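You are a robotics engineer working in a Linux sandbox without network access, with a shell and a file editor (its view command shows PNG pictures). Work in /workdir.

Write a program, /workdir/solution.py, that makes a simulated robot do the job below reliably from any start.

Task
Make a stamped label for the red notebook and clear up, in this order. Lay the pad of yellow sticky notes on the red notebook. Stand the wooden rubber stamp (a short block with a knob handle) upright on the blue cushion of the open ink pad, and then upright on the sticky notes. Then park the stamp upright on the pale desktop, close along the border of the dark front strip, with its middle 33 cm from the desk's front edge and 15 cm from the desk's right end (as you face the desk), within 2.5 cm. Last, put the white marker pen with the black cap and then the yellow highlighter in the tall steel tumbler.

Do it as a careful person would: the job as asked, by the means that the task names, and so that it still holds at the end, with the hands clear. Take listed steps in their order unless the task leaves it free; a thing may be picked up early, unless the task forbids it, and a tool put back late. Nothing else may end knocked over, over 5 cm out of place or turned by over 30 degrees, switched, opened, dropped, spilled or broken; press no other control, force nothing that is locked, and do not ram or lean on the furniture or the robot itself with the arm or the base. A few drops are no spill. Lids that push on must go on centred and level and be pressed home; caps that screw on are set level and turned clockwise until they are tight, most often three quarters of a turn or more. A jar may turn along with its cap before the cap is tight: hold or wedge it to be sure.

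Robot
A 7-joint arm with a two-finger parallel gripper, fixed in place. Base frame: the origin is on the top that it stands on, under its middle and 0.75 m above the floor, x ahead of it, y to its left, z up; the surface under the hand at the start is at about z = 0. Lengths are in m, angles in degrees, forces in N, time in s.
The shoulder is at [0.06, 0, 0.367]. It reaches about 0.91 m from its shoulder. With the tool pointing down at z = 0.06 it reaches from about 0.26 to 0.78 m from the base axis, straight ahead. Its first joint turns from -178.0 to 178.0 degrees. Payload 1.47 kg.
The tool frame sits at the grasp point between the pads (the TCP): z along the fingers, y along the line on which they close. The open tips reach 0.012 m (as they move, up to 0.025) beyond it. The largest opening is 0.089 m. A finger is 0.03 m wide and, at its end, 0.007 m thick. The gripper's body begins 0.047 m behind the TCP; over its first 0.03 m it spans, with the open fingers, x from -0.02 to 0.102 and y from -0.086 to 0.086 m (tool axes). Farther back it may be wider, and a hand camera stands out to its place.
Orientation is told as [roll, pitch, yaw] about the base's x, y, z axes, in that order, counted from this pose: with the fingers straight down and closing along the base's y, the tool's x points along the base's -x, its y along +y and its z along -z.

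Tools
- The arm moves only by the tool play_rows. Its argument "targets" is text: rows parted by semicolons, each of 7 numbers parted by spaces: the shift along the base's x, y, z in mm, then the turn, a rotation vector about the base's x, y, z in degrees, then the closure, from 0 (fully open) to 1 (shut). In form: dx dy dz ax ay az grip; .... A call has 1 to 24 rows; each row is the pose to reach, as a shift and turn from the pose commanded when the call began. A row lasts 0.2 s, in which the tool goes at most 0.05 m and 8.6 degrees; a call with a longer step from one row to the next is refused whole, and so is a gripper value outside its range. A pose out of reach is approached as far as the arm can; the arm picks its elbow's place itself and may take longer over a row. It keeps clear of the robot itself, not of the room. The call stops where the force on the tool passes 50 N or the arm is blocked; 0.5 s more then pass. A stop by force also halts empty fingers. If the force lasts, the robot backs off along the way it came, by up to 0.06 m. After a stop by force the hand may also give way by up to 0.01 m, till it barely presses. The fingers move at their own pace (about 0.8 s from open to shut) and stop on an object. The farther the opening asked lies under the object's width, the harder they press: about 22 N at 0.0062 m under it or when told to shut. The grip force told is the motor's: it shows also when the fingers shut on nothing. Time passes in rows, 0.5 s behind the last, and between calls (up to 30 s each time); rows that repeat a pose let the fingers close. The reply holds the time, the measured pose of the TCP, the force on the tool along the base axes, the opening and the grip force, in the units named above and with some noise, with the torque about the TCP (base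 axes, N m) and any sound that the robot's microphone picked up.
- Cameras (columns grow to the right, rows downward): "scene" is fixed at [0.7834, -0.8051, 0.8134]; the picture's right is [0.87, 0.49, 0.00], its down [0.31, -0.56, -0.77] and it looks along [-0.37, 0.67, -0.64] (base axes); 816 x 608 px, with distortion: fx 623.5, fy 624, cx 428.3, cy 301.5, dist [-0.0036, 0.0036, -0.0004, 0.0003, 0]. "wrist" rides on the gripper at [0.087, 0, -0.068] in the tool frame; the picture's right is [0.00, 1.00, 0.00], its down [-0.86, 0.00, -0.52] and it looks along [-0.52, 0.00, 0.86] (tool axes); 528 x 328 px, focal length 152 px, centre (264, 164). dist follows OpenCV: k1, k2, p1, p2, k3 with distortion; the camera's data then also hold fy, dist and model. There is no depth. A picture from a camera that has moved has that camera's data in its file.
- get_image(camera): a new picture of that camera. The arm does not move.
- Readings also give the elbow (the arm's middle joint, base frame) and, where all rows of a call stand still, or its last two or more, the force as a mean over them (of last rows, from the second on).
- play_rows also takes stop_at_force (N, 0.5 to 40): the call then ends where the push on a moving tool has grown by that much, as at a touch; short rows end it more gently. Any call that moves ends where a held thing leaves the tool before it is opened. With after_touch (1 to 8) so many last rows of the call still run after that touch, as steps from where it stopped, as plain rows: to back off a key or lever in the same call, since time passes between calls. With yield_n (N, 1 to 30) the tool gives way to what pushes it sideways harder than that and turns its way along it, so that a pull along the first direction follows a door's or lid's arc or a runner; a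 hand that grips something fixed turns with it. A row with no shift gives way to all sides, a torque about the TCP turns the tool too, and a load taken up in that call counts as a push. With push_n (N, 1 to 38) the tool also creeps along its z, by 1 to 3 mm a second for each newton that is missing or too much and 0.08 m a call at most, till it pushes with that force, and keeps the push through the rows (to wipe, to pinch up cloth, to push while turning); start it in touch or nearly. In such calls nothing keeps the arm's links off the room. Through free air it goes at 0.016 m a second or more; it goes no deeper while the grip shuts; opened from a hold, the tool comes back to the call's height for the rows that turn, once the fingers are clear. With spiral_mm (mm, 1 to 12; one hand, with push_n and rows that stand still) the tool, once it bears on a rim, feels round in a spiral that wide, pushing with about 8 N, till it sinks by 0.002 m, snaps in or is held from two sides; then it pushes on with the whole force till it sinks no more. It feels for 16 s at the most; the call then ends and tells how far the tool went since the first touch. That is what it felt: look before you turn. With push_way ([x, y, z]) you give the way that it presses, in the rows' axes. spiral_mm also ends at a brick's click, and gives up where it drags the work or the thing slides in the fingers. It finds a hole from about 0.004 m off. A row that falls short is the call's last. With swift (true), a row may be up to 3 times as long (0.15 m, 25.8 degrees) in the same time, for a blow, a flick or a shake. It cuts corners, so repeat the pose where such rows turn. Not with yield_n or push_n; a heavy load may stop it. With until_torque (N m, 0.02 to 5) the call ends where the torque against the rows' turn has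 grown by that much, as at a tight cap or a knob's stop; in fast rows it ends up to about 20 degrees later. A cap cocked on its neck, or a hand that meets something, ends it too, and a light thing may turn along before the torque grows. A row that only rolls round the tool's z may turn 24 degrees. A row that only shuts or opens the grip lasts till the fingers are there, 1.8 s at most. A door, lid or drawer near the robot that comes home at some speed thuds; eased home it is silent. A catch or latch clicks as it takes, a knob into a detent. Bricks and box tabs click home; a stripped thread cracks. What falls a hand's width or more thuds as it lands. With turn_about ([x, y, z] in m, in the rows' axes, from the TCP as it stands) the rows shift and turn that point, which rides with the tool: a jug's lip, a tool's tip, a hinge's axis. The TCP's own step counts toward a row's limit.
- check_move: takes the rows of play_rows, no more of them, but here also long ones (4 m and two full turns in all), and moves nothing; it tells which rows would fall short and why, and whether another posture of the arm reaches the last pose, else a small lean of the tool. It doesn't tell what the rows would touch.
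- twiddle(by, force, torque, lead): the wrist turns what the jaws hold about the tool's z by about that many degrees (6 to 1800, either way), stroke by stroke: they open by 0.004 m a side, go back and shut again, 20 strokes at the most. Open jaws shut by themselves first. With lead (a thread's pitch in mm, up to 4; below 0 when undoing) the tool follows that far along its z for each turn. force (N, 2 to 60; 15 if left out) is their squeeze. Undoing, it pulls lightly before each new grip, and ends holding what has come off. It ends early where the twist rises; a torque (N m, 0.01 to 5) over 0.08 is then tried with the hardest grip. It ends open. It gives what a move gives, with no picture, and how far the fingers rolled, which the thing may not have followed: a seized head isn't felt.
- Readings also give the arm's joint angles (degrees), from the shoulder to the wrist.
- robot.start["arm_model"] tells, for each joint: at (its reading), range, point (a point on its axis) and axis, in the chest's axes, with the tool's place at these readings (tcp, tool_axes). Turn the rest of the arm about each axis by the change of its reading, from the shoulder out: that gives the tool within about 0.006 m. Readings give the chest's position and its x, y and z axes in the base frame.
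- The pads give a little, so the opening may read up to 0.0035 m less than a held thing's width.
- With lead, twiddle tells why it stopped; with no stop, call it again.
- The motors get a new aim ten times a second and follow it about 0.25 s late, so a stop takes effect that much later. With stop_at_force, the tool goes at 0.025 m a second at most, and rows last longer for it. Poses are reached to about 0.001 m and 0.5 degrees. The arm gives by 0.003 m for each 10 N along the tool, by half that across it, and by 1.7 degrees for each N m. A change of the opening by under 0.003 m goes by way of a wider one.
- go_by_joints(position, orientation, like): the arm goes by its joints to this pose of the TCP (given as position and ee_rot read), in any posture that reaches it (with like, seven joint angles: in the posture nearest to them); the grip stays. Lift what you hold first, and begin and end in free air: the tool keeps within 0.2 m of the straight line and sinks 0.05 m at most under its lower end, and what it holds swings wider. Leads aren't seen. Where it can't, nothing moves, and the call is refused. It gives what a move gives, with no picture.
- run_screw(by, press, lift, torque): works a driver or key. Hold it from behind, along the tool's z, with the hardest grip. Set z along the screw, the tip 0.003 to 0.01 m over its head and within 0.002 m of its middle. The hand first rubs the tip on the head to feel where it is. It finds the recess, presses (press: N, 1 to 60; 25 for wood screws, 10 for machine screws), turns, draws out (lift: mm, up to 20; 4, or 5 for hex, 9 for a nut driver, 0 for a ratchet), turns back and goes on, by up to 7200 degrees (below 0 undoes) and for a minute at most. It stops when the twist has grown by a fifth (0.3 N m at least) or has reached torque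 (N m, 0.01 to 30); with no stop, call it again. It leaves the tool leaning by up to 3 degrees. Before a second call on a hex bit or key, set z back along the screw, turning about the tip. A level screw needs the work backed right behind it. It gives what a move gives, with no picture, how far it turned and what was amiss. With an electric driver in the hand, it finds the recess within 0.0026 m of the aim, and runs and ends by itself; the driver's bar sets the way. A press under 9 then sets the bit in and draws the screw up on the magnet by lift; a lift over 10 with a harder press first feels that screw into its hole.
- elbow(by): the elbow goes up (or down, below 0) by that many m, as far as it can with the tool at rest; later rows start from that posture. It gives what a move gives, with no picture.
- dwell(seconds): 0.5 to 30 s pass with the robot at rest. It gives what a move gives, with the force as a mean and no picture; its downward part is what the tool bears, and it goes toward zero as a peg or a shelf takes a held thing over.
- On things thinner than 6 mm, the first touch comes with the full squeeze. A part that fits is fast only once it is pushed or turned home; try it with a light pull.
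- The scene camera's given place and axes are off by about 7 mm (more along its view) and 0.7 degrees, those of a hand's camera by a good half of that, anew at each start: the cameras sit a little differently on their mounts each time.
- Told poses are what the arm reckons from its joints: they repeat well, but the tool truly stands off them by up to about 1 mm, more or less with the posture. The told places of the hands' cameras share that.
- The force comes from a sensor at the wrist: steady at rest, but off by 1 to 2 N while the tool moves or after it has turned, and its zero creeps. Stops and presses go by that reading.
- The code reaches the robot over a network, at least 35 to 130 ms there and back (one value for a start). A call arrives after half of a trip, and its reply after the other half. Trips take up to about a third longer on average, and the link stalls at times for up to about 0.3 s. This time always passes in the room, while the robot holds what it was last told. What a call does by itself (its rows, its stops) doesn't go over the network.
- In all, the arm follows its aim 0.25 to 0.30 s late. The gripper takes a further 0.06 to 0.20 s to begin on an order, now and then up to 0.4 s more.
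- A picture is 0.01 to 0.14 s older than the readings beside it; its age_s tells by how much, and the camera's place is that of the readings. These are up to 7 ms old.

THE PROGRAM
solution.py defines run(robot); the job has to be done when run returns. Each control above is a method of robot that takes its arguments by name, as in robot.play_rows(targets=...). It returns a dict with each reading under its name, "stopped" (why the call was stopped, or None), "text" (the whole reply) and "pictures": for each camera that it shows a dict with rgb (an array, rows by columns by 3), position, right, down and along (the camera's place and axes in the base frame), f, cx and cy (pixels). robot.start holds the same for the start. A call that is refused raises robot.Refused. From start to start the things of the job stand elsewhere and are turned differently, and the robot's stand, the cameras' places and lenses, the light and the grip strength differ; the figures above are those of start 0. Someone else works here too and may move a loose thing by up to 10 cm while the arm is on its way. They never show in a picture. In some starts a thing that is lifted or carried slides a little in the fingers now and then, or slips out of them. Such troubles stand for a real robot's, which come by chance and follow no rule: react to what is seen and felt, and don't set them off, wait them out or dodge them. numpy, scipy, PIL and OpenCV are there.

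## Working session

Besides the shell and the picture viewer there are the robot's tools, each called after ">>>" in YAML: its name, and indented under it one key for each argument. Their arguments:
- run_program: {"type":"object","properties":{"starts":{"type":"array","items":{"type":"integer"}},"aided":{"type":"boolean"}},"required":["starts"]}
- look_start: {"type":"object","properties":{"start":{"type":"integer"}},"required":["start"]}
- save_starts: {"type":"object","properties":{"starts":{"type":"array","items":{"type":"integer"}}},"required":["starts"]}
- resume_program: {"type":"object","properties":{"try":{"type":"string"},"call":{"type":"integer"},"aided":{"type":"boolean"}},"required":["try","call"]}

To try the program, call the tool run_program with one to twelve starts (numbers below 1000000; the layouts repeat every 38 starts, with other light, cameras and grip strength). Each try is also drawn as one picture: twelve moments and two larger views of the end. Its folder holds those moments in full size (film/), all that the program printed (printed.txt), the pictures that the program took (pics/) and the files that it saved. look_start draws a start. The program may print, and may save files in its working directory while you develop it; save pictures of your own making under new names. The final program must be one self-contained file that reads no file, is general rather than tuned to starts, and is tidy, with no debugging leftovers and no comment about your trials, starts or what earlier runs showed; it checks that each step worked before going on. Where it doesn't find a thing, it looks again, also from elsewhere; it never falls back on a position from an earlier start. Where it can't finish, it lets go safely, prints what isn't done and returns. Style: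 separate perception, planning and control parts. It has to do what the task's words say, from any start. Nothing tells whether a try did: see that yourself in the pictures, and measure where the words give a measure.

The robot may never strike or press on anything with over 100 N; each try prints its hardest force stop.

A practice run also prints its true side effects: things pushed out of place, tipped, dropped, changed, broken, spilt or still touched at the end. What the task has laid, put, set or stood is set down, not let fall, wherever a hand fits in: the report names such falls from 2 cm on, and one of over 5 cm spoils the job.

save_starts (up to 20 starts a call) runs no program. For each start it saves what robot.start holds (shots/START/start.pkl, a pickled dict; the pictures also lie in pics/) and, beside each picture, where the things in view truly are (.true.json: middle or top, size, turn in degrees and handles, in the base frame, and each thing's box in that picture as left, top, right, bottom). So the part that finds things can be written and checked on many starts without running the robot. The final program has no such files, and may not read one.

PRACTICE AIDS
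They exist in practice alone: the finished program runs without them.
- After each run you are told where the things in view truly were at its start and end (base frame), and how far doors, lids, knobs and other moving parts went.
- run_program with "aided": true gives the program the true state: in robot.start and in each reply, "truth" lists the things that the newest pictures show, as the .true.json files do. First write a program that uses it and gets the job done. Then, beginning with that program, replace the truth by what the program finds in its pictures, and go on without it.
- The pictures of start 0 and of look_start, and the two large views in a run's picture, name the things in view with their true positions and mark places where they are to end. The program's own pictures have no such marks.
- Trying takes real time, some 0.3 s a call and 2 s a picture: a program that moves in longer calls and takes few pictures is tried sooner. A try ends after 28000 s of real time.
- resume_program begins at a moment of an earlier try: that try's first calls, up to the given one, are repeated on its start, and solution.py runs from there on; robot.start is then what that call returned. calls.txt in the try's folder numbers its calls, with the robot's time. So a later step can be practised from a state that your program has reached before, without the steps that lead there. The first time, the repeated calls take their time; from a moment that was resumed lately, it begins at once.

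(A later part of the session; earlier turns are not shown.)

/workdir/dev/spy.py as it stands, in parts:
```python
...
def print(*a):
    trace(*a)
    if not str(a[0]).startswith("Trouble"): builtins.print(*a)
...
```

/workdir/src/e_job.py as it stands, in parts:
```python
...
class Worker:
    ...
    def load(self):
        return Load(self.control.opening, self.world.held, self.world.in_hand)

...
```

View /tmp/ver.jpg

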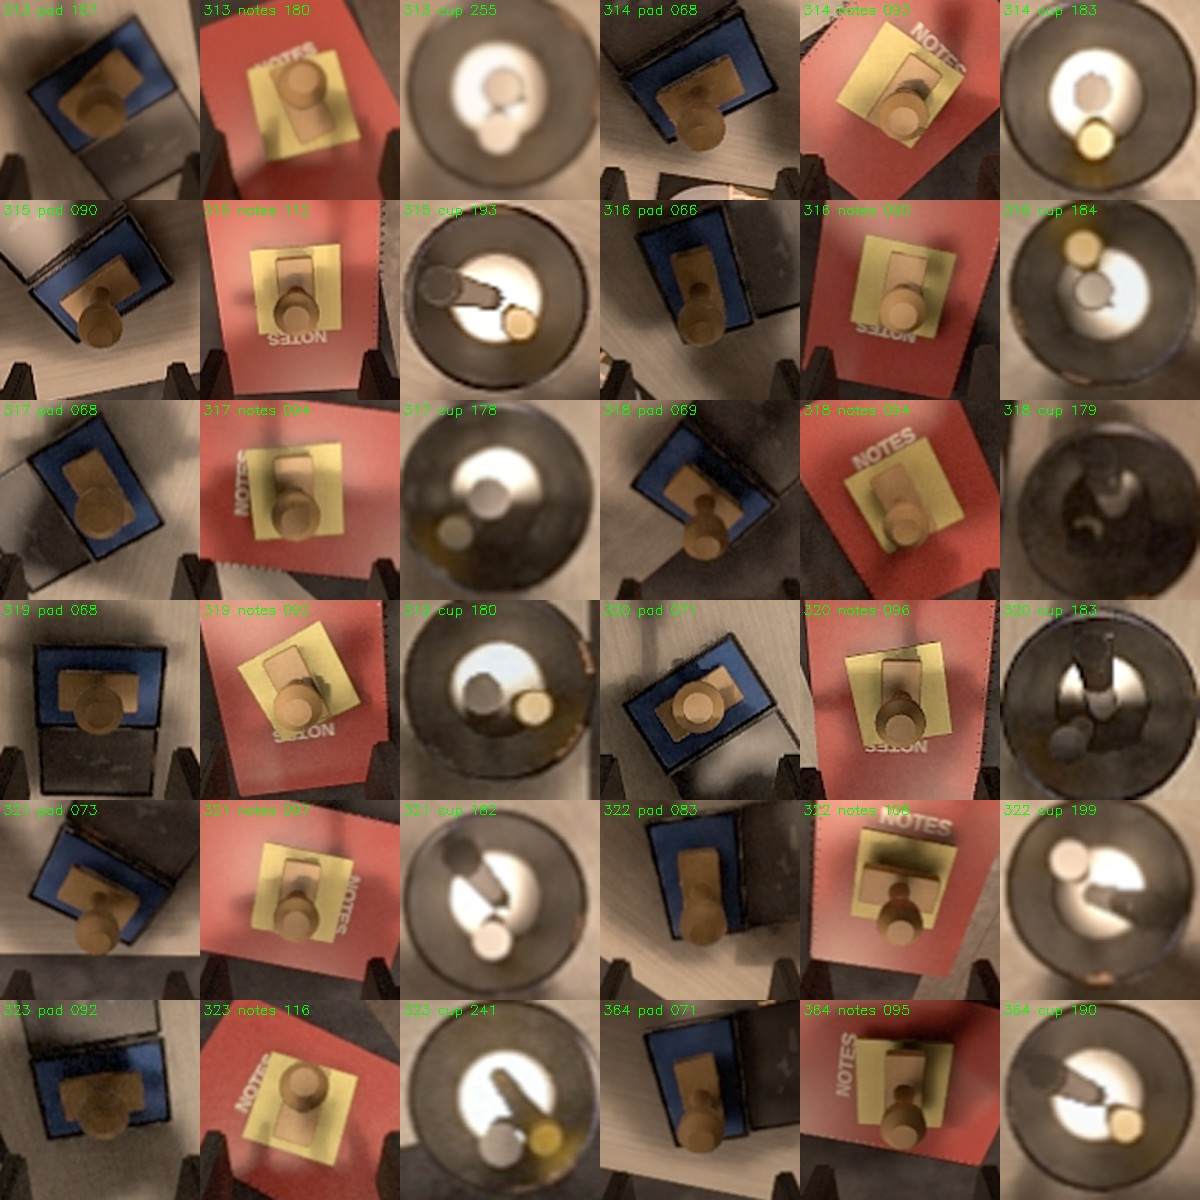

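```bash
cd /workdir/dev; python3 sheet.py 052_start315 4 14w 17w 20w 23w 33w 35w 39w 42w; ls ../runs/052_start315/film; grep -n "def _station" -A22 ../src/c_transfer.py; grep -l "was blocked" ../runs/0[345]*/printed.txt
```

```text
00_0s.png
01_10s.png
02_56s.png
03_74s.png
04_89s.png
05_108s.png
06_134s.png
07_157s.png
08_177s.png
09_213s.png
10_260s.png
11_287s.png
235:    def _station(self, tool, joints, entries, entry_load, exits, exit_load, prisms):
236-        entry = self.way_out(joints, entries, entry_load, prisms)
237-        leave = entry and self.way_out(joints, exits, exit_load, prisms)
238-        return leave and Station(entry_load.opening, exit_load.opening, tool, joints,
239-                                 shifted(tool, entry[0]), entry[1], shifted(tool, leave[0]))
240-
241-    def retreats(self, tool):
242-        back = -tool[:3, 2]
243-        return [0.07 * back, 0.07 * unit(back + Z), 0.06 * Z, 0.04 * back]
244-
245-    def lifts(self, tool):
246-        away = heading(self.arm.outward(tool[:3, 3]))
247-        back = unit(-tool[:3, 2] * (1, 1, 0))
248-        return [0.045 * Z, 0.025 * Z] + [0.02 * Z + reach * way for reach in (0.1, 0.05) for way in (back, away)]
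249-
250-    def _pick(self, load, opening, tool, joints):
251-        return self._station(tool, joints, self.retreats(tool), Load(opening), self.lifts(tool), load,
252-                             self.obstacles(load.name))
253-
254-    def _rate_goal(self, load, goal, now):
255-        poses, costs = goal.poses(self.world.places(), load)
256-        tools = poses @ np.linalg.inv(load.in_hand)
257-        joints, effort = self.rate(tools, load.loosened(), self.obstacles(load.name, goal.support))
../runs/052_start315/printed.txt
```

View /tmp/ex.jpg

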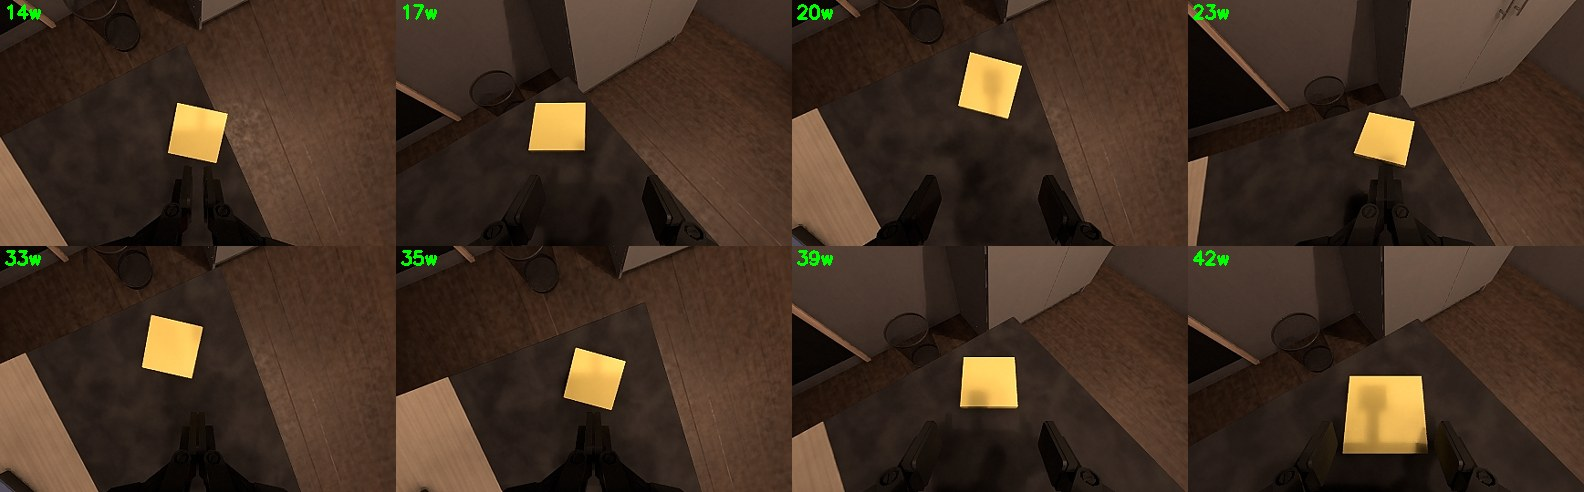

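```bash
cd /workdir; cat > solution.py <<'E'
def run(robot):
    s = robot.start
    print(s["text"])
    r = robot.play_rows(targets="0 0 13.3 0 0 0 1; 0 0 26.7 0 0 0 1; 0 0 40 0 0 0 1")
    print(r["text"])
E
cat build.sh
```

```text
#!/bin/sh
cd /workdir
cat src/a_head.py src/b_percept.py src/b_desk.py src/b_world.py src/c_plan.py src/c_transfer.py src/d_control.py src/e_job.py > solution.py
[ -n "$1" ] && cat dev/spy.py >> solution.py
[ "$1" = chaos ] && cat dev/chaos.py >> solution.py
python3 -c "import ast;ast.parse(open('solution.py').read())" && wc -l solution.py
```

>>> resume_program:
  try: "052_start315"
  call: 23
  aided: false

```text
start 315: the program ran to its end; ended at 65 s after 1 calls; force stops 0; side effects: none; picture: runs/053_start315/film.png
truly, at the start (base frame, m): sticky notes middle [0.821, -0.36, 0.005], turned -127.0 degrees; notebook middle [0.418, -0.323, 0.007], turned 79.0 degrees; rubber stamp middle [0.616, -0.021, 0.039], turned 0.0 degrees; ink pad top [0.727, 0.06, 0.014], turned 21.0 degrees; desk right wing top [0.1, 0.02, 0.0], turned 0.0 degrees; marker pen middle [0.484, -0.074, 0.009], turned -35.0 degrees; steel tumbler middle [0.233, 0.078, 0.08], turned -92.0 degrees; highlighter middle [0.233, -0.047, 0.009], turned -40.0 degrees
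truly, at the end (base frame, m): sticky notes middle [0.868, -0.29, 0.005], turned -125.0 degrees; notebook middle [0.418, -0.323, 0.007], turned 79.0 degrees; rubber stamp middle [0.616, -0.021, 0.039], turned 0.0 degrees; ink pad top [0.727, 0.06, 0.014], turned 21.0 degrees; marker pen middle [0.484, -0.074, 0.009], turned -35.0 degrees; steel tumbler middle [0.233, 0.078, 0.08], turned -92.0 degrees; highlighter middle [0.233, -0.047, 0.009], turned -40.0 degrees; ink pad middle [0.714, 0.094, 0.008], turned 21.0 degrees
truly, parts that move: right charger spring contact slides from 0 (shut) to 4 (open) mm: -0 at the start, -0 to -0 on the way, -0 at the end; disc write button slides from 0 (shut) to 2 (open) mm: -0 at the start, -0 to -0 on the way, -0 at the end
time_s: 63.2
position: [0.8323, -0.2766, 0.0355]
ee_rot: [-0.3, 57.7, 157.7]
force: [1.6, 0.6, 9.7]
wrist_torque: [-0.02, -0.11, 0.02]
finger_gap: 0.0
grasp_force: 22.6
joint angles: [-24.1, 118.7, -40.4, -5.5, 27.2, 8.1, 12.5]
elbow: [0.2627, -0.1279, 0.1909]
joints allow a turn about the tool's z of: [310.0, -340.0]
chest position: [-0.0, -0.0, 0.367]
chest axes: [[1.0, 0.0, 0.0003], [0.0, 1.0, -0.0001], [-0.0003, 0.0001, 1.0]]
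time_s: 65.2
position: [0.8329, -0.2785, 0.0364]
ee_rot: [-0.5, 58.4, 157.6]
force: [0.1, -0.1, 0.0]
wrist_torque: [0.01, 0.02, 0.01]
finger_gap: 0.0
grasp_force: 19.0
joint angles: [-23.2, 118.8, -32.8, -4.5, 21.3, 6.7, 11.2]
elbow: [0.265, -0.119, 0.1871]
joints allow a turn about the tool's z of: [160.0, -180.0]
chest position: [0.0001, -0.0, 0.367]
chest axes: [[1.0, 0.0, 0.0], [0.0, 1.0, 0.0], [0.0, 0.0, 1.0]]
stops so far: 1
stopped in row 3: the arm was blocked; the commanded pose is now the measured one
```

```bash
cd /workdir; ./build.sh; md5sum solution.py old/solution_052.py
```

```text
2478 solution.py
be40fc228b536aada0d1bb90c4899761  solution.py
be40fc228b536aada0d1bb90c4899761  old/solution_052.py
```

>>> run_program:
  starts: [324,325,327,328,329,330,331,332,333,334,335,339]
  aided: false

```text
start 324: the program ran to its end; ended at 293 s after 184 calls; force stops 0; side effects: none; picture: runs/054_start324/film.png
truly, at the start (base frame, m): sticky notes middle [0.816, -0.144, 0.005], turned -108.0 degrees; notebook middle [0.433, -0.191, 0.007], turned -177.0 degrees; rubber stamp middle [0.669, -0.051, 0.039], turned 0.0 degrees; ink pad top [0.662, 0.048, 0.014], turned 19.0 degrees; desk right wing top [0.1, 0.02, 0.0], turned 0.0 degrees; marker pen middle [0.383, 0.123, 0.009], turned 119.0 degrees; steel tumbler middle [0.503, 0.05, 0.08], turned -119.0 degrees; highlighter middle [0.281, -0.285, 0.009], turned -73.0 degrees
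truly, at the end (base frame, m): sticky notes middle [0.43, -0.192, 0.018], turned 3.0 degrees; notebook middle [0.433, -0.191, 0.007], turned -177.0 degrees; rubber stamp middle [0.802, -0.06, 0.039], turned -1.0 degrees; ink pad top [0.662, 0.048, 0.014], turned 19.0 degrees; desk right wing top [0.1, 0.02, 0.0], turned 0.0 degrees; marker pen middle [0.499, 0.049, 0.072], turned -61.0 degrees; steel tumbler middle [0.503, 0.05, 0.08], turned -119.0 degrees
truly, parts that move: disc write button slides from 0 (shut) to 2 (open) mm: -0 at the start, -0 to -0 on the way, -0 at the end; black disc case lid turns from 0 (shut) to 170 (open) degrees: -0 at the start, -0 to -0 on the way, -0 at the end; right charger spring contact slides from 0 (shut) to 4 (open) mm: -0 at the start, -0 to -0 on the way, -0 at the end; white disc case lid turns from 0 (shut) to 170 (open) degrees: -0 at the start, -0 to -0 on the way, -0 at the end; left charger spring contact slides from 0 (shut) to 4 (open) mm: -0 at the start, -0 to -0 on the way, -0 at the end; disc writer lid turns from 0 (shut) to 100 (open) degrees: -0 at the start, -0 to -0 on the way, -0 at the end
Trouble: the rubber stamp slipped out of the fingers.

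start 325: the program ran to its end; ended at 285 s after 169 calls; force stops 0; side effects: none; picture: runs/054_start325/film.png
truly, at the start (base frame, m): sticky notes middle [0.827, -0.091, 0.005], turned 174.0 degrees; notebook middle [0.424, -0.242, 0.007], turned 168.0 degrees; rubber stamp middle [0.643, -0.184, 0.039], turned 0.0 degrees; ink pad top [0.63, 0.088, 0.014], turned -71.0 degrees; marker pen middle [0.253, 0.068, 0.009], turned 113.0 degrees; steel tumbler middle [0.471, 0.026, 0.08], turned -100.0 degrees; highlighter middle [0.23, -0.179, 0.009], turned 4.0 degrees
truly, at the end (base frame, m): sticky notes middle [0.422, -0.24, 0.018], turned -92.0 degrees; notebook middle [0.424, -0.242, 0.007], turned 168.0 degrees; rubber stamp middle [0.75, -0.057, 0.039], turned 179.0 degrees; ink pad top [0.63, 0.088, 0.014], turned -71.0 degrees; marker pen middle [0.471, 0.028, 0.072], turned 62.0 degrees; steel tumbler middle [0.471, 0.026, 0.08], turned -100.0 degrees; highlighter middle [0.462, 0.007, 0.065], turned -117.0 degrees
truly, parts that move: black disc case lid turns from 0 (shut) to 170 (open) degrees: -0 at the start, -0 to -0 on the way, -0 at the end; right charger spring contact slides from 0 (shut) to 4 (open) mm: -0 at the start, -0 to -0 on the way, -0 at the end; white disc case lid turns from 0 (shut) to 170 (open) degrees: -0 at the start, -0 to -0 on the way, -0 at the end; disc write button slides from 0 (shut) to 2 (open) mm: -0 at the start, -0 to -0 on the way, -0 at the end; left charger spring contact slides from 0 (shut) to 4 (open) mm: -0 at the start, -0 to -0 on the way, -0 at the end; disc writer lid turns from 0 (shut) to 100 (open) degrees: -0 at the start, -0 to -0 on the way, -0 at the end

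start 327: the program ran to its end; ended at 307 s after 177 calls; force stops 0; side effects: none; picture: runs/054_start327/film.png
truly, at the start (base frame, m): sticky notes middle [0.776, -0.353, 0.005], turned 158.0 degrees; notebook middle [0.335, -0.194, 0.007], turned -86.0 degrees; rubber stamp middle [0.622, -0.347, 0.039], turned 0.0 degrees; ink pad top [0.736, 0.109, 0.014], turned -121.0 degrees; marker pen middle [0.532, -0.008, 0.009], turned -103.0 degrees; steel tumbler middle [0.309, 0.12, 0.08], turned 93.0 degrees; highlighter middle [0.239, -0.01, 0.009], turned 126.0 degrees; disc write button middle [0.244, 0.2, 0.032], slid to -0.0 (shut 0.0, open 0.002); left charger spring contact middle [0.382, 0.306, 0.02], slid to -0.0 (shut 0.0, open 0.004); right charger spring contact middle [0.418, 0.306, 0.02], slid to -0.0 (shut 0.0, open 0.004); battery charger middle [0.4, 0.289, 0.012], turned 0.0 degrees; rechargeable cell middle [0.467, 0.199, 0.007], turned -6.0 degrees; rechargeable cell middle [0.488, 0.184, 0.007], turned 5.0 degrees; disc writer lid middle [0.19, 0.293, 0.048], turned to -0.0 degrees (shut 0.0, open 100.0); rechargeable cell middle [0.523, 0.21, 0.007], turned -9.0 degrees; rechargeable cell middle [0.507, 0.3, 0.007], turned 24.0 degrees
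truly, at the end (base frame, m): sticky notes middle [0.336, -0.196, 0.018], turned 104.0 degrees; notebook middle [0.335, -0.194, 0.007], turned -86.0 degrees; rubber stamp middle [0.804, -0.054, 0.039], turned 179.0 degrees; ink pad top [0.737, 0.11, 0.014], turned -122.0 degrees; desk right wing top [0.1, 0.02, 0.0], turned 0.0 degrees; steel tumbler middle [0.309, 0.12, 0.08], turned 93.0 degrees
truly, parts that move: disc write button slides from 0 (shut) to 2 (open) mm: -0 at the start, -0 to -0 on the way, -0 at the end; left charger spring contact slides from 0 (shut) to 4 (open) mm: -0 at the start, -0 to -0 on the way, -0 at the end; right charger spring contact slides from 0 (shut) to 4 (open) mm: -0 at the start, -0 to -0 on the way, -0 at the end; disc writer lid turns from 0 (shut) to 100 (open) degrees: -0 at the start, -0 to -0 on the way, -0 at the end; black disc case lid turns from 0 (shut) to 170 (open) degrees: -0 at the start, -0 to -0 on the way, -0 at the end; white disc case lid turns from 0 (shut) to 170 (open) degrees: -0 at the start, -0 to -0 on the way, -0 at the end
Trouble: the marker pen slipped out of the fingers.

start 328: the program ran to its end; ended at 276 s after 164 calls; force stops 0; side effects: none; picture: runs/054_start328/film.png
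truly, at the start (base frame, m): sticky notes middle [0.872, -0.21, 0.005], turned -56.0 degrees; notebook middle [0.487, -0.297, 0.007], turned -164.0 degrees; rubber stamp middle [0.719, -0.16, 0.039], turned 0.0 degrees; ink pad top [0.7, 0.053, 0.014], turned 7.0 degrees; marker pen middle [0.352, -0.018, 0.009], turned 161.0 degrees; steel tumbler middle [0.287, 0.093, 0.08], turned 162.0 degrees; highlighter middle [0.126, -0.282, 0.009], turned 6.0 degrees; rechargeable cell middle [0.467, 0.199, 0.007], turned -6.0 degrees; left charger spring contact middle [0.382, 0.306, 0.02], slid to -0.0 (shut 0.0, open 0.004); rechargeable cell middle [0.523, 0.21, 0.007], turned -9.0 degrees; rechargeable cell middle [0.488, 0.184, 0.007], turned 5.0 degrees; rechargeable cell middle [0.507, 0.3, 0.007], turned 24.0 degrees; battery charger middle [0.4, 0.289, 0.012], turned 0.0 degrees; black disc case lid middle [0.63, 0.26, 0.009], turned to -0.0 degrees (shut 0.0, open 170.0); blank disc middle [0.63, 0.26, 0.005], turned 20.0 degrees; disc case middle [0.629, 0.268, 0.004], turned 4.0 degrees
truly, at the end (base frame, m): sticky notes middle [0.484, -0.298, 0.018], turned -4.0 degrees; notebook middle [0.487, -0.297, 0.007], turned -164.0 degrees; rubber stamp middle [0.802, -0.06, 0.039], turned 179.0 degrees; ink pad top [0.7, 0.053, 0.014], turned 7.0 degrees; desk right wing top [0.1, 0.02, 0.0], turned 0.0 degrees; marker pen middle [0.29, 0.089, 0.072], turned 176.0 degrees; steel tumbler middle [0.287, 0.093, 0.08], turned 162.0 degrees
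truly, parts that move: left charger spring contact slides from 0 (shut) to 4 (open) mm: -0 at the start, -0 to -0 on the way, -0 at the end; black disc case lid turns from 0 (shut) to 170 (open) degrees: -0 at the start, -0 to -0 on the way, -0 at the end; disc write button slides from 0 (shut) to 2 (open) mm: -0 at the start, -0 to -0 on the way, -0 at the end; right charger spring contact slides from 0 (shut) to 4 (open) mm: -0 at the start, -0 to -0 on the way, -0 at the end; white disc case lid turns from 0 (shut) to 170 (open) degrees: -0 at the start, -0 to -0 on the way, -0 at the end; disc writer lid turns from 0 (shut) to 100 (open) degrees: -0 at the start, -0 to -0 on the way, -0 at the end

start 329: the program ran to its end; ended at 270 s after 172 calls; force stops 0; side effects: none; picture: runs/054_start329/film.png
truly, at the start (base frame, m): sticky notes middle [0.668, -0.287, 0.005], turned 66.0 degrees; notebook middle [0.463, -0.218, 0.007], turned 163.0 degrees; rubber stamp middle [0.664, -0.12, 0.039], turned 0.0 degrees; ink pad top [0.591, 0.06, 0.014], turned -74.0 degrees; marker pen middle [0.367, -0.039, 0.009], turned -3.0 degrees; steel tumbler middle [0.35, 0.074, 0.08], turned -105.0 degrees; highlighter middle [0.263, 0.063, 0.009], turned 75.0 degrees
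truly, at the end (base frame, m): sticky notes middle [0.458, -0.217, 0.018], turned 73.0 degrees; notebook middle [0.463, -0.218, 0.007], turned 163.0 degrees; rubber stamp middle [0.799, -0.059, 0.039], turned 0.0 degrees; ink pad top [0.591, 0.06, 0.014], turned -74.0 degrees; desk right wing top [0.1, 0.02, 0.0], turned 0.0 degrees; steel tumbler middle [0.35, 0.074, 0.08], turned -105.0 degrees
truly, parts that move: right charger spring contact slides from 0 (shut) to 4 (open) mm: -0 at the start, -0 to -0 on the way, -0 at the end; disc write button slides from 0 (shut) to 2 (open) mm: -0 at the start, -0 to -0 on the way, -0 at the end; black disc case lid turns from 0 (shut) to 170 (open) degrees: -0 at the start, -0 to -0 on the way, -0 at the end; white disc case lid turns from 0 (shut) to 170 (open) degrees: -0 at the start, -0 to -0 on the way, -0 at the end; left charger spring contact slides from 0 (shut) to 4 (open) mm: -0 at the start, -0 to -0 on the way, -0 at the end; disc writer lid turns from 0 (shut) to 100 (open) degrees: -0 at the start, -0 to -0 on the way, -0 at the end

start 330: the program ran to its end; ended at 262 s after 159 calls; force stops 0; side effects: none; picture: runs/054_start330/film.png
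truly, at the start (base frame, m): sticky notes middle [0.798, -0.339, 0.005], turned 167.0 degrees; notebook middle [0.485, -0.121, 0.007], turned 94.0 degrees; rubber stamp middle [0.825, -0.076, 0.039], turned 0.0 degrees; ink pad top [0.632, 0.04, 0.014], turned 29.0 degrees; marker pen middle [0.216, -0.081, 0.009], turned 25.0 degrees; steel tumbler middle [0.308, 0.066, 0.08], turned -117.0 degrees; highlighter middle [0.286, -0.26, 0.009], turned 8.0 degrees
truly, at the end (base frame, m): sticky notes middle [0.485, -0.118, 0.018], turned -177.0 degrees; notebook middle [0.485, -0.121, 0.007], turned 94.0 degrees; rubber stamp middle [0.8, -0.059, 0.039], turned 0.0 degrees; ink pad top [0.633, 0.04, 0.014], turned 29.0 degrees; desk right wing top [0.1, 0.02, 0.0], turned 0.0 degrees; marker pen middle [0.313, 0.076, 0.072], turned 75.0 degrees; steel tumbler middle [0.308, 0.066, 0.08], turned -117.0 degrees
truly, parts that move: disc write button slides from 0 (shut) to 2 (open) mm: -0 at the start, -0 to -0 on the way, -0 at the end; right charger spring contact slides from 0 (shut) to 4 (open) mm: -0 at the start, -0 to -0 on the way, -0 at the end; black disc case lid turns from 0 (shut) to 170 (open) degrees: -0 at the start, -0 to -0 on the way, -0 at the end; white disc case lid turns from 0 (shut) to 170 (open) degrees: -0 at the start, -0 to -0 on the way, -0 at the end; disc writer lid turns from 0 (shut) to 100 (open) degrees: -0 at the start, -0 to -0 on the way, -0 at the end; left charger spring contact slides from 0 (shut) to 4 (open) mm: -0 at the start, -0 to -0 on the way, -0 at the end

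start 331: the program ran to its end; ended at 259 s after 152 calls; force stops 0; side effects: none; picture: runs/054_start331/film.png
truly, at the start (base frame, m): sticky notes middle [0.783, -0.298, 0.005], turned -32.0 degrees; notebook middle [0.533, -0.301, 0.007], turned 134.0 degrees; rubber stamp middle [0.629, 0.007, 0.039], turned 0.0 degrees; ink pad top [0.825, 0.042, 0.014], turned 81.0 degrees; desk right wing top [0.1, 0.02, 0.0], turned 0.0 degrees; marker pen middle [0.182, 0.042, 0.009], turned 139.0 degrees; steel tumbler middle [0.394, 0.039, 0.08], turned -80.0 degrees; highlighter middle [0.491, -0.077, 0.009], turned 150.0 degrees; disc write button middle [0.244, 0.2, 0.032], slid to -0.0 (shut 0.0, open 0.002); rechargeable cell middle [0.467, 0.199, 0.007], turned -6.0 degrees; rechargeable cell middle [0.488, 0.184, 0.007], turned 5.0 degrees; rechargeable cell middle [0.523, 0.21, 0.007], turned -9.0 degrees; battery charger middle [0.4, 0.289, 0.012], turned 0.0 degrees; right charger spring contact middle [0.418, 0.306, 0.02], slid to -0.0 (shut 0.0, open 0.004); disc writer lid middle [0.19, 0.293, 0.048], turned to -0.0 degrees (shut 0.0, open 100.0); rechargeable cell middle [0.507, 0.3, 0.007], turned 24.0 degrees
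truly, at the end (base frame, m): sticky notes middle [0.533, -0.3, 0.018], turned -137.0 degrees; notebook middle [0.533, -0.301, 0.007], turned 134.0 degrees; rubber stamp middle [0.802, -0.06, 0.039], turned 0.0 degrees; ink pad top [0.825, 0.042, 0.014], turned 82.0 degrees; desk right wing top [0.1, 0.02, 0.0], turned 0.0 degrees; marker pen middle [0.4, 0.038, 0.072], turned 173.0 degrees; steel tumbler middle [0.394, 0.039, 0.08], turned -80.0 degrees
truly, parts that move: disc write button slides from 0 (shut) to 2 (open) mm: -0 at the start, -0 to -0 on the way, -0 at the end; right charger spring contact slides from 0 (shut) to 4 (open) mm: -0 at the start, -0 to -0 on the way, -0 at the end; disc writer lid turns from 0 (shut) to 100 (open) degrees: -0 at the start, -0 to -0 on the way, -0 at the end; black disc case lid turns from 0 (shut) to 170 (open) degrees: -0 at the start, -0 to -0 on the way, -0 at the end; white disc case lid turns from 0 (shut) to 170 (open) degrees: -0 at the start, -0 to -0 on the way, -0 at the end; copy button slides from 0 (shut) to 2 (open) mm: -0 at the start, -0 to -0 on the way, -0 at the end; left charger spring contact slides from 0 (shut) to 4 (open) mm: -0 at the start, -0 to -0 on the way, -0 at the end

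start 332: the program ran to its end; ended at 266 s after 156 calls; force stops 0; side effects: none; picture: runs/054_start332/film.png
truly, at the start (base frame, m): sticky notes middle [0.767, 0.44, 0.005], turned 4.0 degrees; notebook middle [0.511, 0.138, 0.007], turned -122.0 degrees; rubber stamp middle [0.743, 0.324, 0.039], turned 45.0 degrees; ink pad top [0.442, 0.491, 0.014], turned 113.0 degrees; marker pen middle [0.261, 0.354, 0.009], turned -141.0 degrees; steel tumbler middle [0.315, 0.223, 0.08], turned 171.0 degrees; highlighter middle [0.346, -0.074, 0.009], turned 132.0 degrees
truly, at the end (base frame, m): sticky notes middle [0.507, 0.137, 0.018], turned -101.0 degrees; notebook middle [0.511, 0.138, 0.007], turned -122.0 degrees; rubber stamp middle [0.606, 0.523, 0.039], turned -138.0 degrees; ink pad top [0.442, 0.491, 0.014], turned 113.0 degrees; desk right wing top [0.057, 0.085, 0.0], turned 45.0 degrees; marker pen middle [0.307, 0.213, 0.072], turned 48.0 degrees; steel tumbler middle [0.315, 0.223, 0.08], turned 171.0 degrees; highlighter middle [0.295, 0.228, 0.065], turned 149.0 degrees
truly, parts that move: disc write button slides from 0 (shut) to 2 (open) mm: -0 at the start, -0 to -0 on the way, -0 at the end; black disc case lid turns from 0 (shut) to 170 (open) degrees: -0 at the start, -0 to -0 on the way, -0 at the end; right charger spring contact slides from 0 (shut) to 4 (open) mm: -0 at the start, -0 to -0 on the way, -0 at the end; left charger spring contact slides from 0 (shut) to 4 (open) mm: -0 at the start, -0 to -0 on the way, -0 at the end; white disc case lid turns from 0 (shut) to 170 (open) degrees: -0 at the start, -0 to -0 on the way, -0 at the end; disc writer lid turns from 0 (shut) to 100 (open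) degrees: -0 at the start, -0 to -0 on the way, -0 at the end

start 333: the program ran to its end; ended at 265 s after 156 calls; force stops 0; side effects: none; picture: runs/054_start333/film.png
truly, at the start (base frame, m): sticky notes middle [0.741, -0.318, 0.005], turned 91.0 degrees; notebook middle [0.47, -0.091, 0.007], turned -94.0 degrees; rubber stamp middle [0.891, -0.158, 0.039], turned 0.0 degrees; ink pad top [0.657, 0.082, 0.014], turned -174.0 degrees; marker pen middle [0.244, -0.087, 0.009], turned 98.0 degrees; steel tumbler middle [0.365, 0.104, 0.08], turned 150.0 degrees; highlighter middle [0.349, -0.373, 0.009], turned -18.0 degrees
truly, at the end (base frame, m): sticky notes middle [0.47, -0.097, 0.018], turned -173.0 degrees; notebook middle [0.47, -0.091, 0.007], turned -94.0 degrees; rubber stamp middle [0.801, -0.061, 0.039], turned 1.0 degrees; ink pad top [0.656, 0.082, 0.014], turned -174.0 degrees; desk right wing top [0.1, 0.02, 0.0], turned 0.0 degrees; marker pen middle [0.366, 0.103, 0.072], turned 84.0 degrees; steel tumbler middle [0.365, 0.104, 0.08], turned 150.0 degrees
truly, parts that move: right charger spring contact slides from 0 (shut) to 4 (open) mm: -0 at the start, -0 to -0 on the way, -0 at the end; disc write button slides from 0 (shut) to 2 (open) mm: -0 at the start, -0 to -0 on the way, -0 at the end; black disc case lid turns from 0 (shut) to 170 (open) degrees: -0 at the start, -0 to -0 on the way, -0 at the end; white disc case lid turns from 0 (shut) to 170 (open) degrees: -0 at the start, -0 to -0 on the way, -0 at the end; disc writer lid turns from 0 (shut) to 100 (open) degrees: -0 at the start, -0 to -0 on the way, -0 at the end; left charger spring contact slides from 0 (shut) to 4 (open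) mm: -0 at the start, -0 to -0 on the way, -0 at the end

start 334: the program ran to its end; ended at 618 s after 504 calls; force stops 0; side effects: vacuum cup tipped; vacuum cup was pushed out of place; picture: runs/054_start334/film.png
truly, at the start (base frame, m): sticky notes middle [0.775, -0.236, 0.005], turned 23.0 degrees; notebook middle [0.512, -0.157, 0.007], turned 24.0 degrees; rubber stamp middle [0.673, -0.07, 0.039], turned 0.0 degrees; ink pad top [0.697, 0.111, 0.014], turned 170.0 degrees; marker pen middle [0.316, 0.086, 0.009], turned -128.0 degrees; steel tumbler middle [0.496, 0.05, 0.08], turned -173.0 degrees; highlighter middle [0.327, -0.329, 0.009], turned 137.0 degrees
truly, at the end (base frame, m): sticky notes middle [0.517, -0.158, 0.018], turned 115.0 degrees; notebook middle [0.512, -0.157, 0.007], turned 25.0 degrees; rubber stamp middle [0.75, -0.06, 0.039], turned -1.0 degrees; ink pad top [0.702, 0.109, 0.014], turned 171.0 degrees; marker pen middle [0.361, -0.001, 0.009], turned 61.0 degrees; steel tumbler middle [0.579, 0.153, 0.038], turned 109.0 degrees; highlighter middle [0.327, -0.329, 0.009], turned 137.0 degrees
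truly, parts that move: black disc case lid turns from 0 (shut) to 170 (open) degrees: -0 at the start, -0 to -0 on the way, -0 at the end; right charger spring contact slides from 0 (shut) to 4 (open) mm: -0 at the start, -0 to -0 on the way, -0 at the end; white disc case lid turns from 0 (shut) to 170 (open) degrees: -0 at the start, -0 to -0 on the way, -0 at the end; disc write button slides from 0 (shut) to 2 (open) mm: -0 at the start, -0 to -0 on the way, -0 at the end; left charger spring contact slides from 0 (shut) to 4 (open) mm: -0 at the start, -0 to -0 on the way, -0 at the end; disc writer lid turns from 0 (shut) to 100 (open) degrees: -0 at the start, -0 to -0 on the way, -0 at the end
Trouble: the sticky notes slipped out of the fingers.
Trouble: the rubber stamp slipped out of the fingers.
Trouble: can't find a way to put down the rubber stamp.
Trouble: the marker pen slipped out of the fingers.
Trouble: can't find the steel tumbler.
Trouble: can't find the steel tumbler.
Trouble: can't find the steel tumbler.
Trouble: can't find the steel tumbler.
Trouble: can't find the steel tumbler.
Trouble: can't find the steel tumbler.
Trouble: can't find the steel tumbler.
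Trouble: can't find the steel tumbler.
Trouble: can't find the steel tumbler.
Not done: put the marker pen in the tumbler.
Not done: put the highlighter in the tumbler.

start 335: the program ran to its end; ended at 261 s after 158 calls; force stops 0; side effects: none; picture: runs/054_start335/film.png
truly, at the start (base frame, m): sticky notes middle [0.575, -0.214, 0.005], turned 170.0 degrees; notebook middle [0.408, -0.306, 0.007], turned 179.0 degrees; rubber stamp middle [0.799, 0.06, 0.039], turned 0.0 degrees; ink pad top [0.682, 0.054, 0.014], turned 169.0 degrees; desk right wing top [0.15, 0.02, 0.0], turned 0.0 degrees; marker pen middle [0.395, -0.071, 0.009], turned -91.0 degrees; steel tumbler middle [0.504, 0.018, 0.08], turned -27.0 degrees; highlighter middle [0.253, -0.281, 0.009], turned -126.0 degrees
truly, at the end (base frame, m): sticky notes middle [0.405, -0.304, 0.018], turned 180.0 degrees; notebook middle [0.408, -0.306, 0.007], turned 179.0 degrees; rubber stamp middle [0.851, -0.061, 0.039], turned -180.0 degrees; ink pad top [0.681, 0.054, 0.014], turned 169.0 degrees; desk right wing top [0.15, 0.02, 0.0], turned 0.0 degrees; marker pen middle [0.515, 0.016, 0.071], turned -8.0 degrees; steel tumbler middle [0.504, 0.018, 0.08], turned -27.0 degrees; highlighter middle [0.492, 0.035, 0.065], turned 78.0 degrees
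truly, parts that move: disc write button slides from 0 (shut) to 2 (open) mm: -0 at the start, -0 to -0 on the way, -0 at the end; right charger spring contact slides from 0 (shut) to 4 (open) mm: -0 at the start, -0 to -0 on the way, -0 at the end; left charger spring contact slides from 0 (shut) to 4 (open) mm: -0 at the start, -0 to -0 on the way, -0 at the end; black disc case lid turns from 0 (shut) to 170 (open) degrees: -0 at the start, -0 to -0 on the way, -0 at the end; white disc case lid turns from 0 (shut) to 170 (open) degrees: -0 at the start, -0 to -0 on the way, -0 at the end; disc writer lid turns from 0 (shut) to 100 (open) degrees: -0 at the start, -0 to -0 on the way, -0 at the end

start 339: the program ran to its end; ended at 311 s after 184 calls; force stops 0; side effects: none; picture: runs/054_start339/film.png
truly, at the start (base frame, m): sticky notes middle [0.758, -0.342, 0.005], turned -65.0 degrees; notebook middle [0.478, -0.155, 0.007], turned -13.0 degrees; rubber stamp middle [0.499, -0.001, 0.039], turned 0.0 degrees; ink pad top [0.712, 0.038, 0.014], turned -36.0 degrees; desk right wing top [0.1, 0.02, 0.0], turned 0.0 degrees; marker pen middle [0.22, 0.015, 0.009], turned -118.0 degrees; steel tumbler middle [0.366, 0.116, 0.08], turned 88.0 degrees; highlighter middle [0.245, -0.188, 0.009], turned -107.0 degrees; disc write button middle [0.244, 0.2, 0.032], slid to -0.0 (shut 0.0, open 0.002); rechargeable cell middle [0.488, 0.184, 0.007], turned 5.0 degrees; rechargeable cell middle [0.467, 0.199, 0.007], turned -6.0 degrees; rechargeable cell middle [0.523, 0.21, 0.007], turned -9.0 degrees
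truly, at the end (base frame, m): sticky notes middle [0.482, -0.157, 0.018], turned -114.0 degrees; notebook middle [0.478, -0.155, 0.007], turned -13.0 degrees; rubber stamp middle [0.802, -0.061, 0.039], turned 0.0 degrees; ink pad top [0.712, 0.038, 0.014], turned -36.0 degrees; desk right wing top [0.1, 0.02, 0.0], turned 0.0 degrees; marker pen middle [0.368, 0.115, 0.072], turned -58.0 degrees; steel tumbler middle [0.366, 0.116, 0.08], turned 88.0 degrees
truly, parts that move: disc write button slides from 0 (shut) to 2 (open) mm: -0 at the start, -0 to -0 on the way, -0 at the end; right charger spring contact slides from 0 (shut) to 4 (open) mm: -0 at the start, -0 to -0 on the way, -0 at the end; black disc case lid turns from 0 (shut) to 170 (open) degrees: -0 at the start, -0 to -0 on the way, -0 at the end; left charger spring contact slides from 0 (shut) to 4 (open) mm: -0 at the start, -0 to -0 on the way, -0 at the end; white disc case lid turns from 0 (shut) to 170 (open) degrees: -0 at the start, -0 to -0 on the way, -0 at the end; disc writer lid turns from 0 (shut) to 100 (open) degrees: -0 at the start, -0 to -0 on the way, -0 at the end
Trouble: the marker pen slipped out of the fingers.
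```

```bash
cd /workdir/dev; export OMP_NUM_THREADS=1 OPENBLAS_NUM_THREADS=1
python3 - <<'E'
import json,glob,numpy as np
for f in sorted(glob.glob('/workdir/runs/054_start334/pics/*_wrist.json')):
    n=int(f[-14:-11])
    if not 165<n<260: continue
    w=json.load(open(f)); al,dn=np.array(w['along']),np.array(w['down']); z=-.52*dn+.86*al; x=-.86*dn-.52*al
    print(f[-14:-11],(np.array(w['position'])-.087*x+.068*z).round(2),'t%.0f'%np.degrees(np.arccos(np.clip(-z[2],-1,1))),end=' | ')
E
echo; ls ../runs/054_start334/pics/*_scene.png | xargs -n1 basename | cut -c1-3 | head -30 | tr '\n' ' '; echo; awk 'NR>160&&NR<215{printf "%s:%s:%s ", $1,$2,substr($4,1,2)}' ../runs/054_start334/calls.txt; ls ../runs/054_start334/film
```

```text
166 [ 0.52 -0.14  0.16] t14 | 169 [ 0.52 -0.16  0.09] t14 | 174 [ 0.52 -0.16  0.14] t14 | 176 [ 0.75 -0.06  0.12] t15 | 183 [ 0.73 -0.05  0.14] t15 | 187 [0.45 0.04 0.26] t24 | 189 [0.33 0.04 0.13] t24 | 192 [0.37 0.15 0.09] t30 | 196 [0.35 0.12 0.03] t30 | 203 [0.45 0.04 0.26] t25 | 206 [0.33 0.04 0.13] t25 | 209 [0.35 0.13 0.1 ] t0 | 213 [0.35 0.13 0.03] t0 | 217 [0.35 0.13 0.07] t0 | 222 [0.51 0.06 0.31] t85 | 226 [0.45 0.04 0.26] t25 | 229 [0.45 0.04 0.38] t25 | 232 [0.48 0.05 0.3 ] t14 | 235 [ 0.37 -0.29  0.3 ] t14 | 238 [ 0.73 -0.12  0.24] t24 | 241 [ 0.67 -0.25  0.22] t30 | 244 [0.65 0.1  0.22] t19 | 247 [ 0.36 -0.    0.22] t8 | 250 [ 0.26 -0.17  0.22] t8 | 253 [ 0.11 -0.3   0.22] t0 | 256 [ 0.49 -0.16  0.22] t8 | 259 [ 0.34 -0.04  0.08] t0 | 
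000 004 007 010 045 074 093 131 154 177 223 227 230 233 236 239 242 245 248 251 254 257 260 269 272 275 278 281 284 287 
161:287.4:pl 162:287.5:ge 163:289.6:pl 164:290.5:pl 165:292.5:pl 166:294.0:pl 167:296.3:go 168:298.7:go 169:298.8:ge 170:302.8:go 171:302.9:ge 172:309.5:go 173:313.1:go 174:313.3:ge 175:315.7:pl 176:319.1:pl 177:319.3:ge 178:321.4:pl 179:322.2:pl 180:323.5:pl 181:323.6:ge 182:325.6:go 183:328.8:go 184:331.7:go 185:332.7:go 186:332.8:ge 187:333.0:ge 188:335.7:go 189:339.0:go 190:339.2:ge 191:339.7:ge 192:341.6:go 193:341.8:ge 194:342.2:ge 195:344.4:go 196:344.5:ge 197:344.7:ge 198:347.8:go 199:347.9:ge 200:348.1:ge 201:351.1:go 202:351.2:ge 203:351.4:ge 204:353.8:go 205:353.9:ge 206:354.1:ge 207:356.0:go 208:356.1:ge 209:356.4:ge 210:358.4:go 211:358.5:ge 212:358.6:ge 213:360.6:go 214:360.8:ge 00_0s.png
01_400s.png
02_464s.png
03_496s.png
04_523s.png
05_545s.png
06_567s.png
07_580s.png
08_590s.png
09_599s.png
10_608s.png
11_618s.png
```

```bash
cd /workdir/dev; export OMP_NUM_THREADS=1 OPENBLAS_NUM_THREADS=1; python3 sheet.py 054_start334 4 187w 192w 196w 203w 206w 209w 213w 217w 222w 223s 226w 227s; awk 'NR>148&&NR<162{printf "%s:%s:%s ", $1,$2,substr($4,1,2)}' ../runs/054_start334/calls.txt
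```

```text
149:263.2:pl 150:264.9:pl 151:265.0:ge 152:266.8:pl 153:269.2:go 154:269.4:ge 155:273.4:go 156:273.5:ge 157:278.8:go 158:282.2:go 159:282.3:ge 160:283.9:pl 161:287.4:pl 
```

View /tmp/ex.jpg

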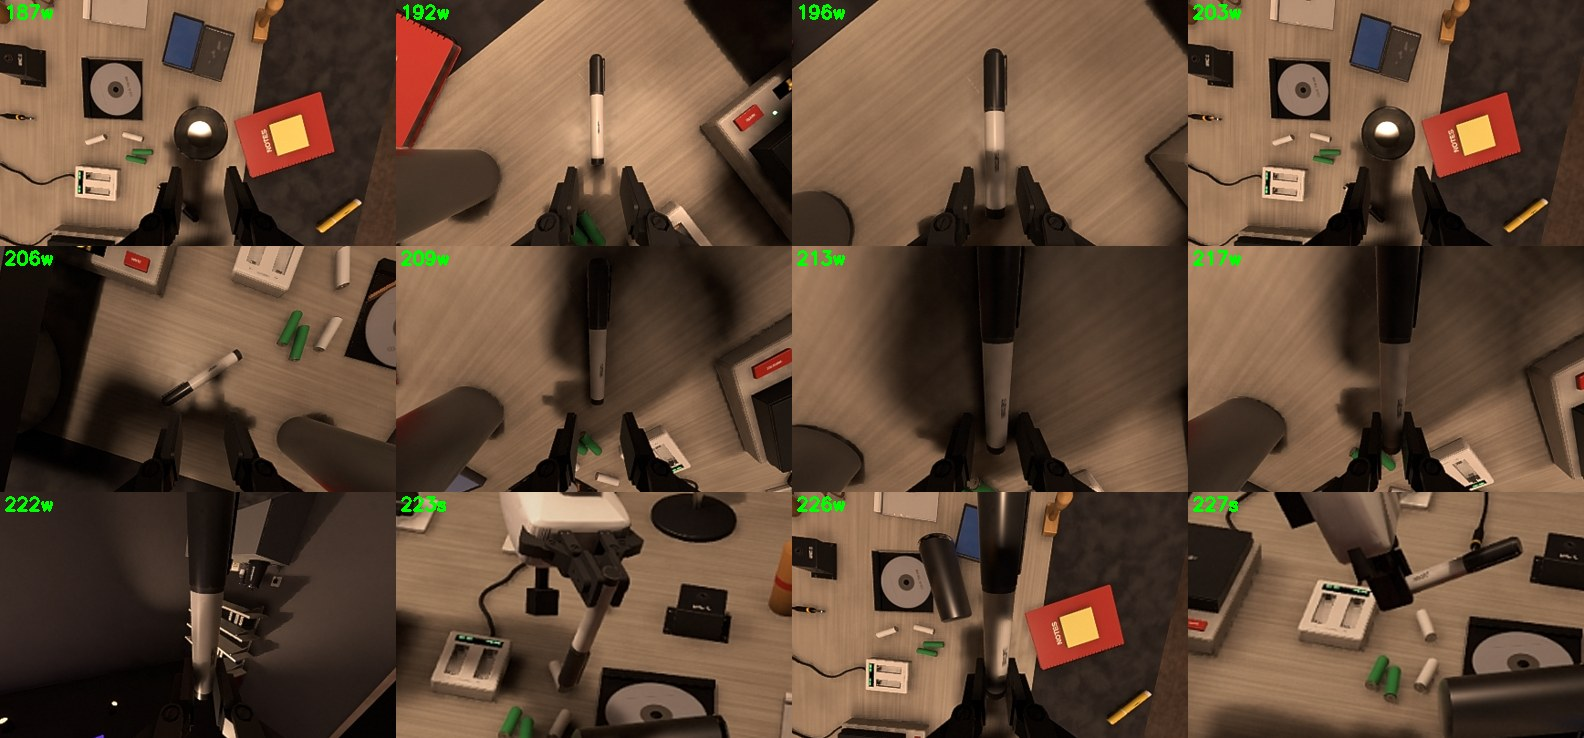

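```bash
cd /workdir; cat > solution.py <<'E'
def run(robot):
    s = robot.start
    print(s["position"], s["ee_rot"], s["joint angles"], s["force"], s["stopped"], s["text"][-200:])
E
```

```text
(no output)
```

>>> resume_program:
  try: "054_start334"
  call: 183
  aided: false

```text
start 334: the program ran to its end; ended at 330 s after 0 calls; force stops 0; side effects: vacuum cup tipped; vacuum cup was pushed out of place; marker pen is still touched; picture: runs/055_start334/film.png
truly, at the start (base frame, m): sticky notes middle [0.775, -0.236, 0.005], turned 23.0 degrees; notebook middle [0.512, -0.157, 0.007], turned 24.0 degrees; rubber stamp middle [0.673, -0.07, 0.039], turned 0.0 degrees; ink pad top [0.697, 0.111, 0.014], turned 170.0 degrees; marker pen middle [0.316, 0.086, 0.009], turned -128.0 degrees; steel tumbler middle [0.496, 0.05, 0.08], turned -173.0 degrees; highlighter middle [0.327, -0.329, 0.009], turned 137.0 degrees
truly, at the end (base frame, m): sticky notes middle [0.517, -0.158, 0.018], turned 115.0 degrees; notebook middle [0.512, -0.157, 0.007], turned 25.0 degrees; rubber stamp middle [0.746, -0.057, 0.039], turned 1.0 degrees; ink pad top [0.701, 0.111, 0.014], turned 170.0 degrees; marker pen middle [0.506, 0.096, 0.199], turned 8.0 degrees; steel tumbler middle [0.575, 0.156, 0.04], turned 115.0 degrees; highlighter middle [0.327, -0.329, 0.009], turned 137.0 degrees; rechargeable cell middle [0.438, 0.184, 0.007], turned 5.0 degrees; rechargeable cell middle [0.417, 0.199, 0.007], turned -6.0 degrees; rechargeable cell middle [0.473, 0.21, 0.007], turned -9.0 degrees; rechargeable cell middle [0.457, 0.3, 0.007], turned 24.0 degrees; black disc case lid middle [0.58, 0.26, 0.009], turned to -0.0 degrees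 (shut 0.0, open 170.0); blank disc middle [0.58, 0.26, 0.005], turned 20.0 degrees; right charger spring contact middle [0.368, 0.306, 0.02], slid to -0.0 (shut 0.0, open 0.004); battery charger middle [0.35, 0.289, 0.012], turned 0.0 degrees; disc case middle [0.579, 0.269, 0.004], turned 4.0 degrees
truly, parts that move: black disc case lid turns from 0 (shut) to 170 (open) degrees: -0 at the start, -0 to -0 on the way, -0 at the end; right charger spring contact slides from 0 (shut) to 4 (open) mm: -0 at the start, -0 to -0 on the way, -0 at the end; white disc case lid turns from 0 (shut) to 170 (open) degrees: -0 at the start, -0 to -0 on the way, -0 at the end; disc write button slides from 0 (shut) to 2 (open) mm: -0 at the start, -0 to -0 on the way, -0 at the end; left charger spring contact slides from 0 (shut) to 4 (open) mm: -0 at the start, -0 to -0 on the way, -0 at the end; disc writer lid turns from 0 (shut) to 100 (open) degrees: -0 at the start, -0 to -0 on the way, -0 at the end
[0.4554, 0.0989, 0.2132] [34.5, -4.6, -174.2] [50.9, 11.5, -22.7, 126.4, -28.7, 64.1, 38.3] [0.5, 0.5, -0.4] None rce: 19.9
joint angles: [50.9, 11.5, -22.7, 126.4, -28.7, 64.1, 38.3]
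elbow: [0.1419, 0.0691, 0.645]
chest position: [-0.0, 0.0, 0.3668]
chest axes: [[1.0, 0.0, 0.0], [0.0, 1.0, 0.0], [0.0, 0.0, 1.0]]
```

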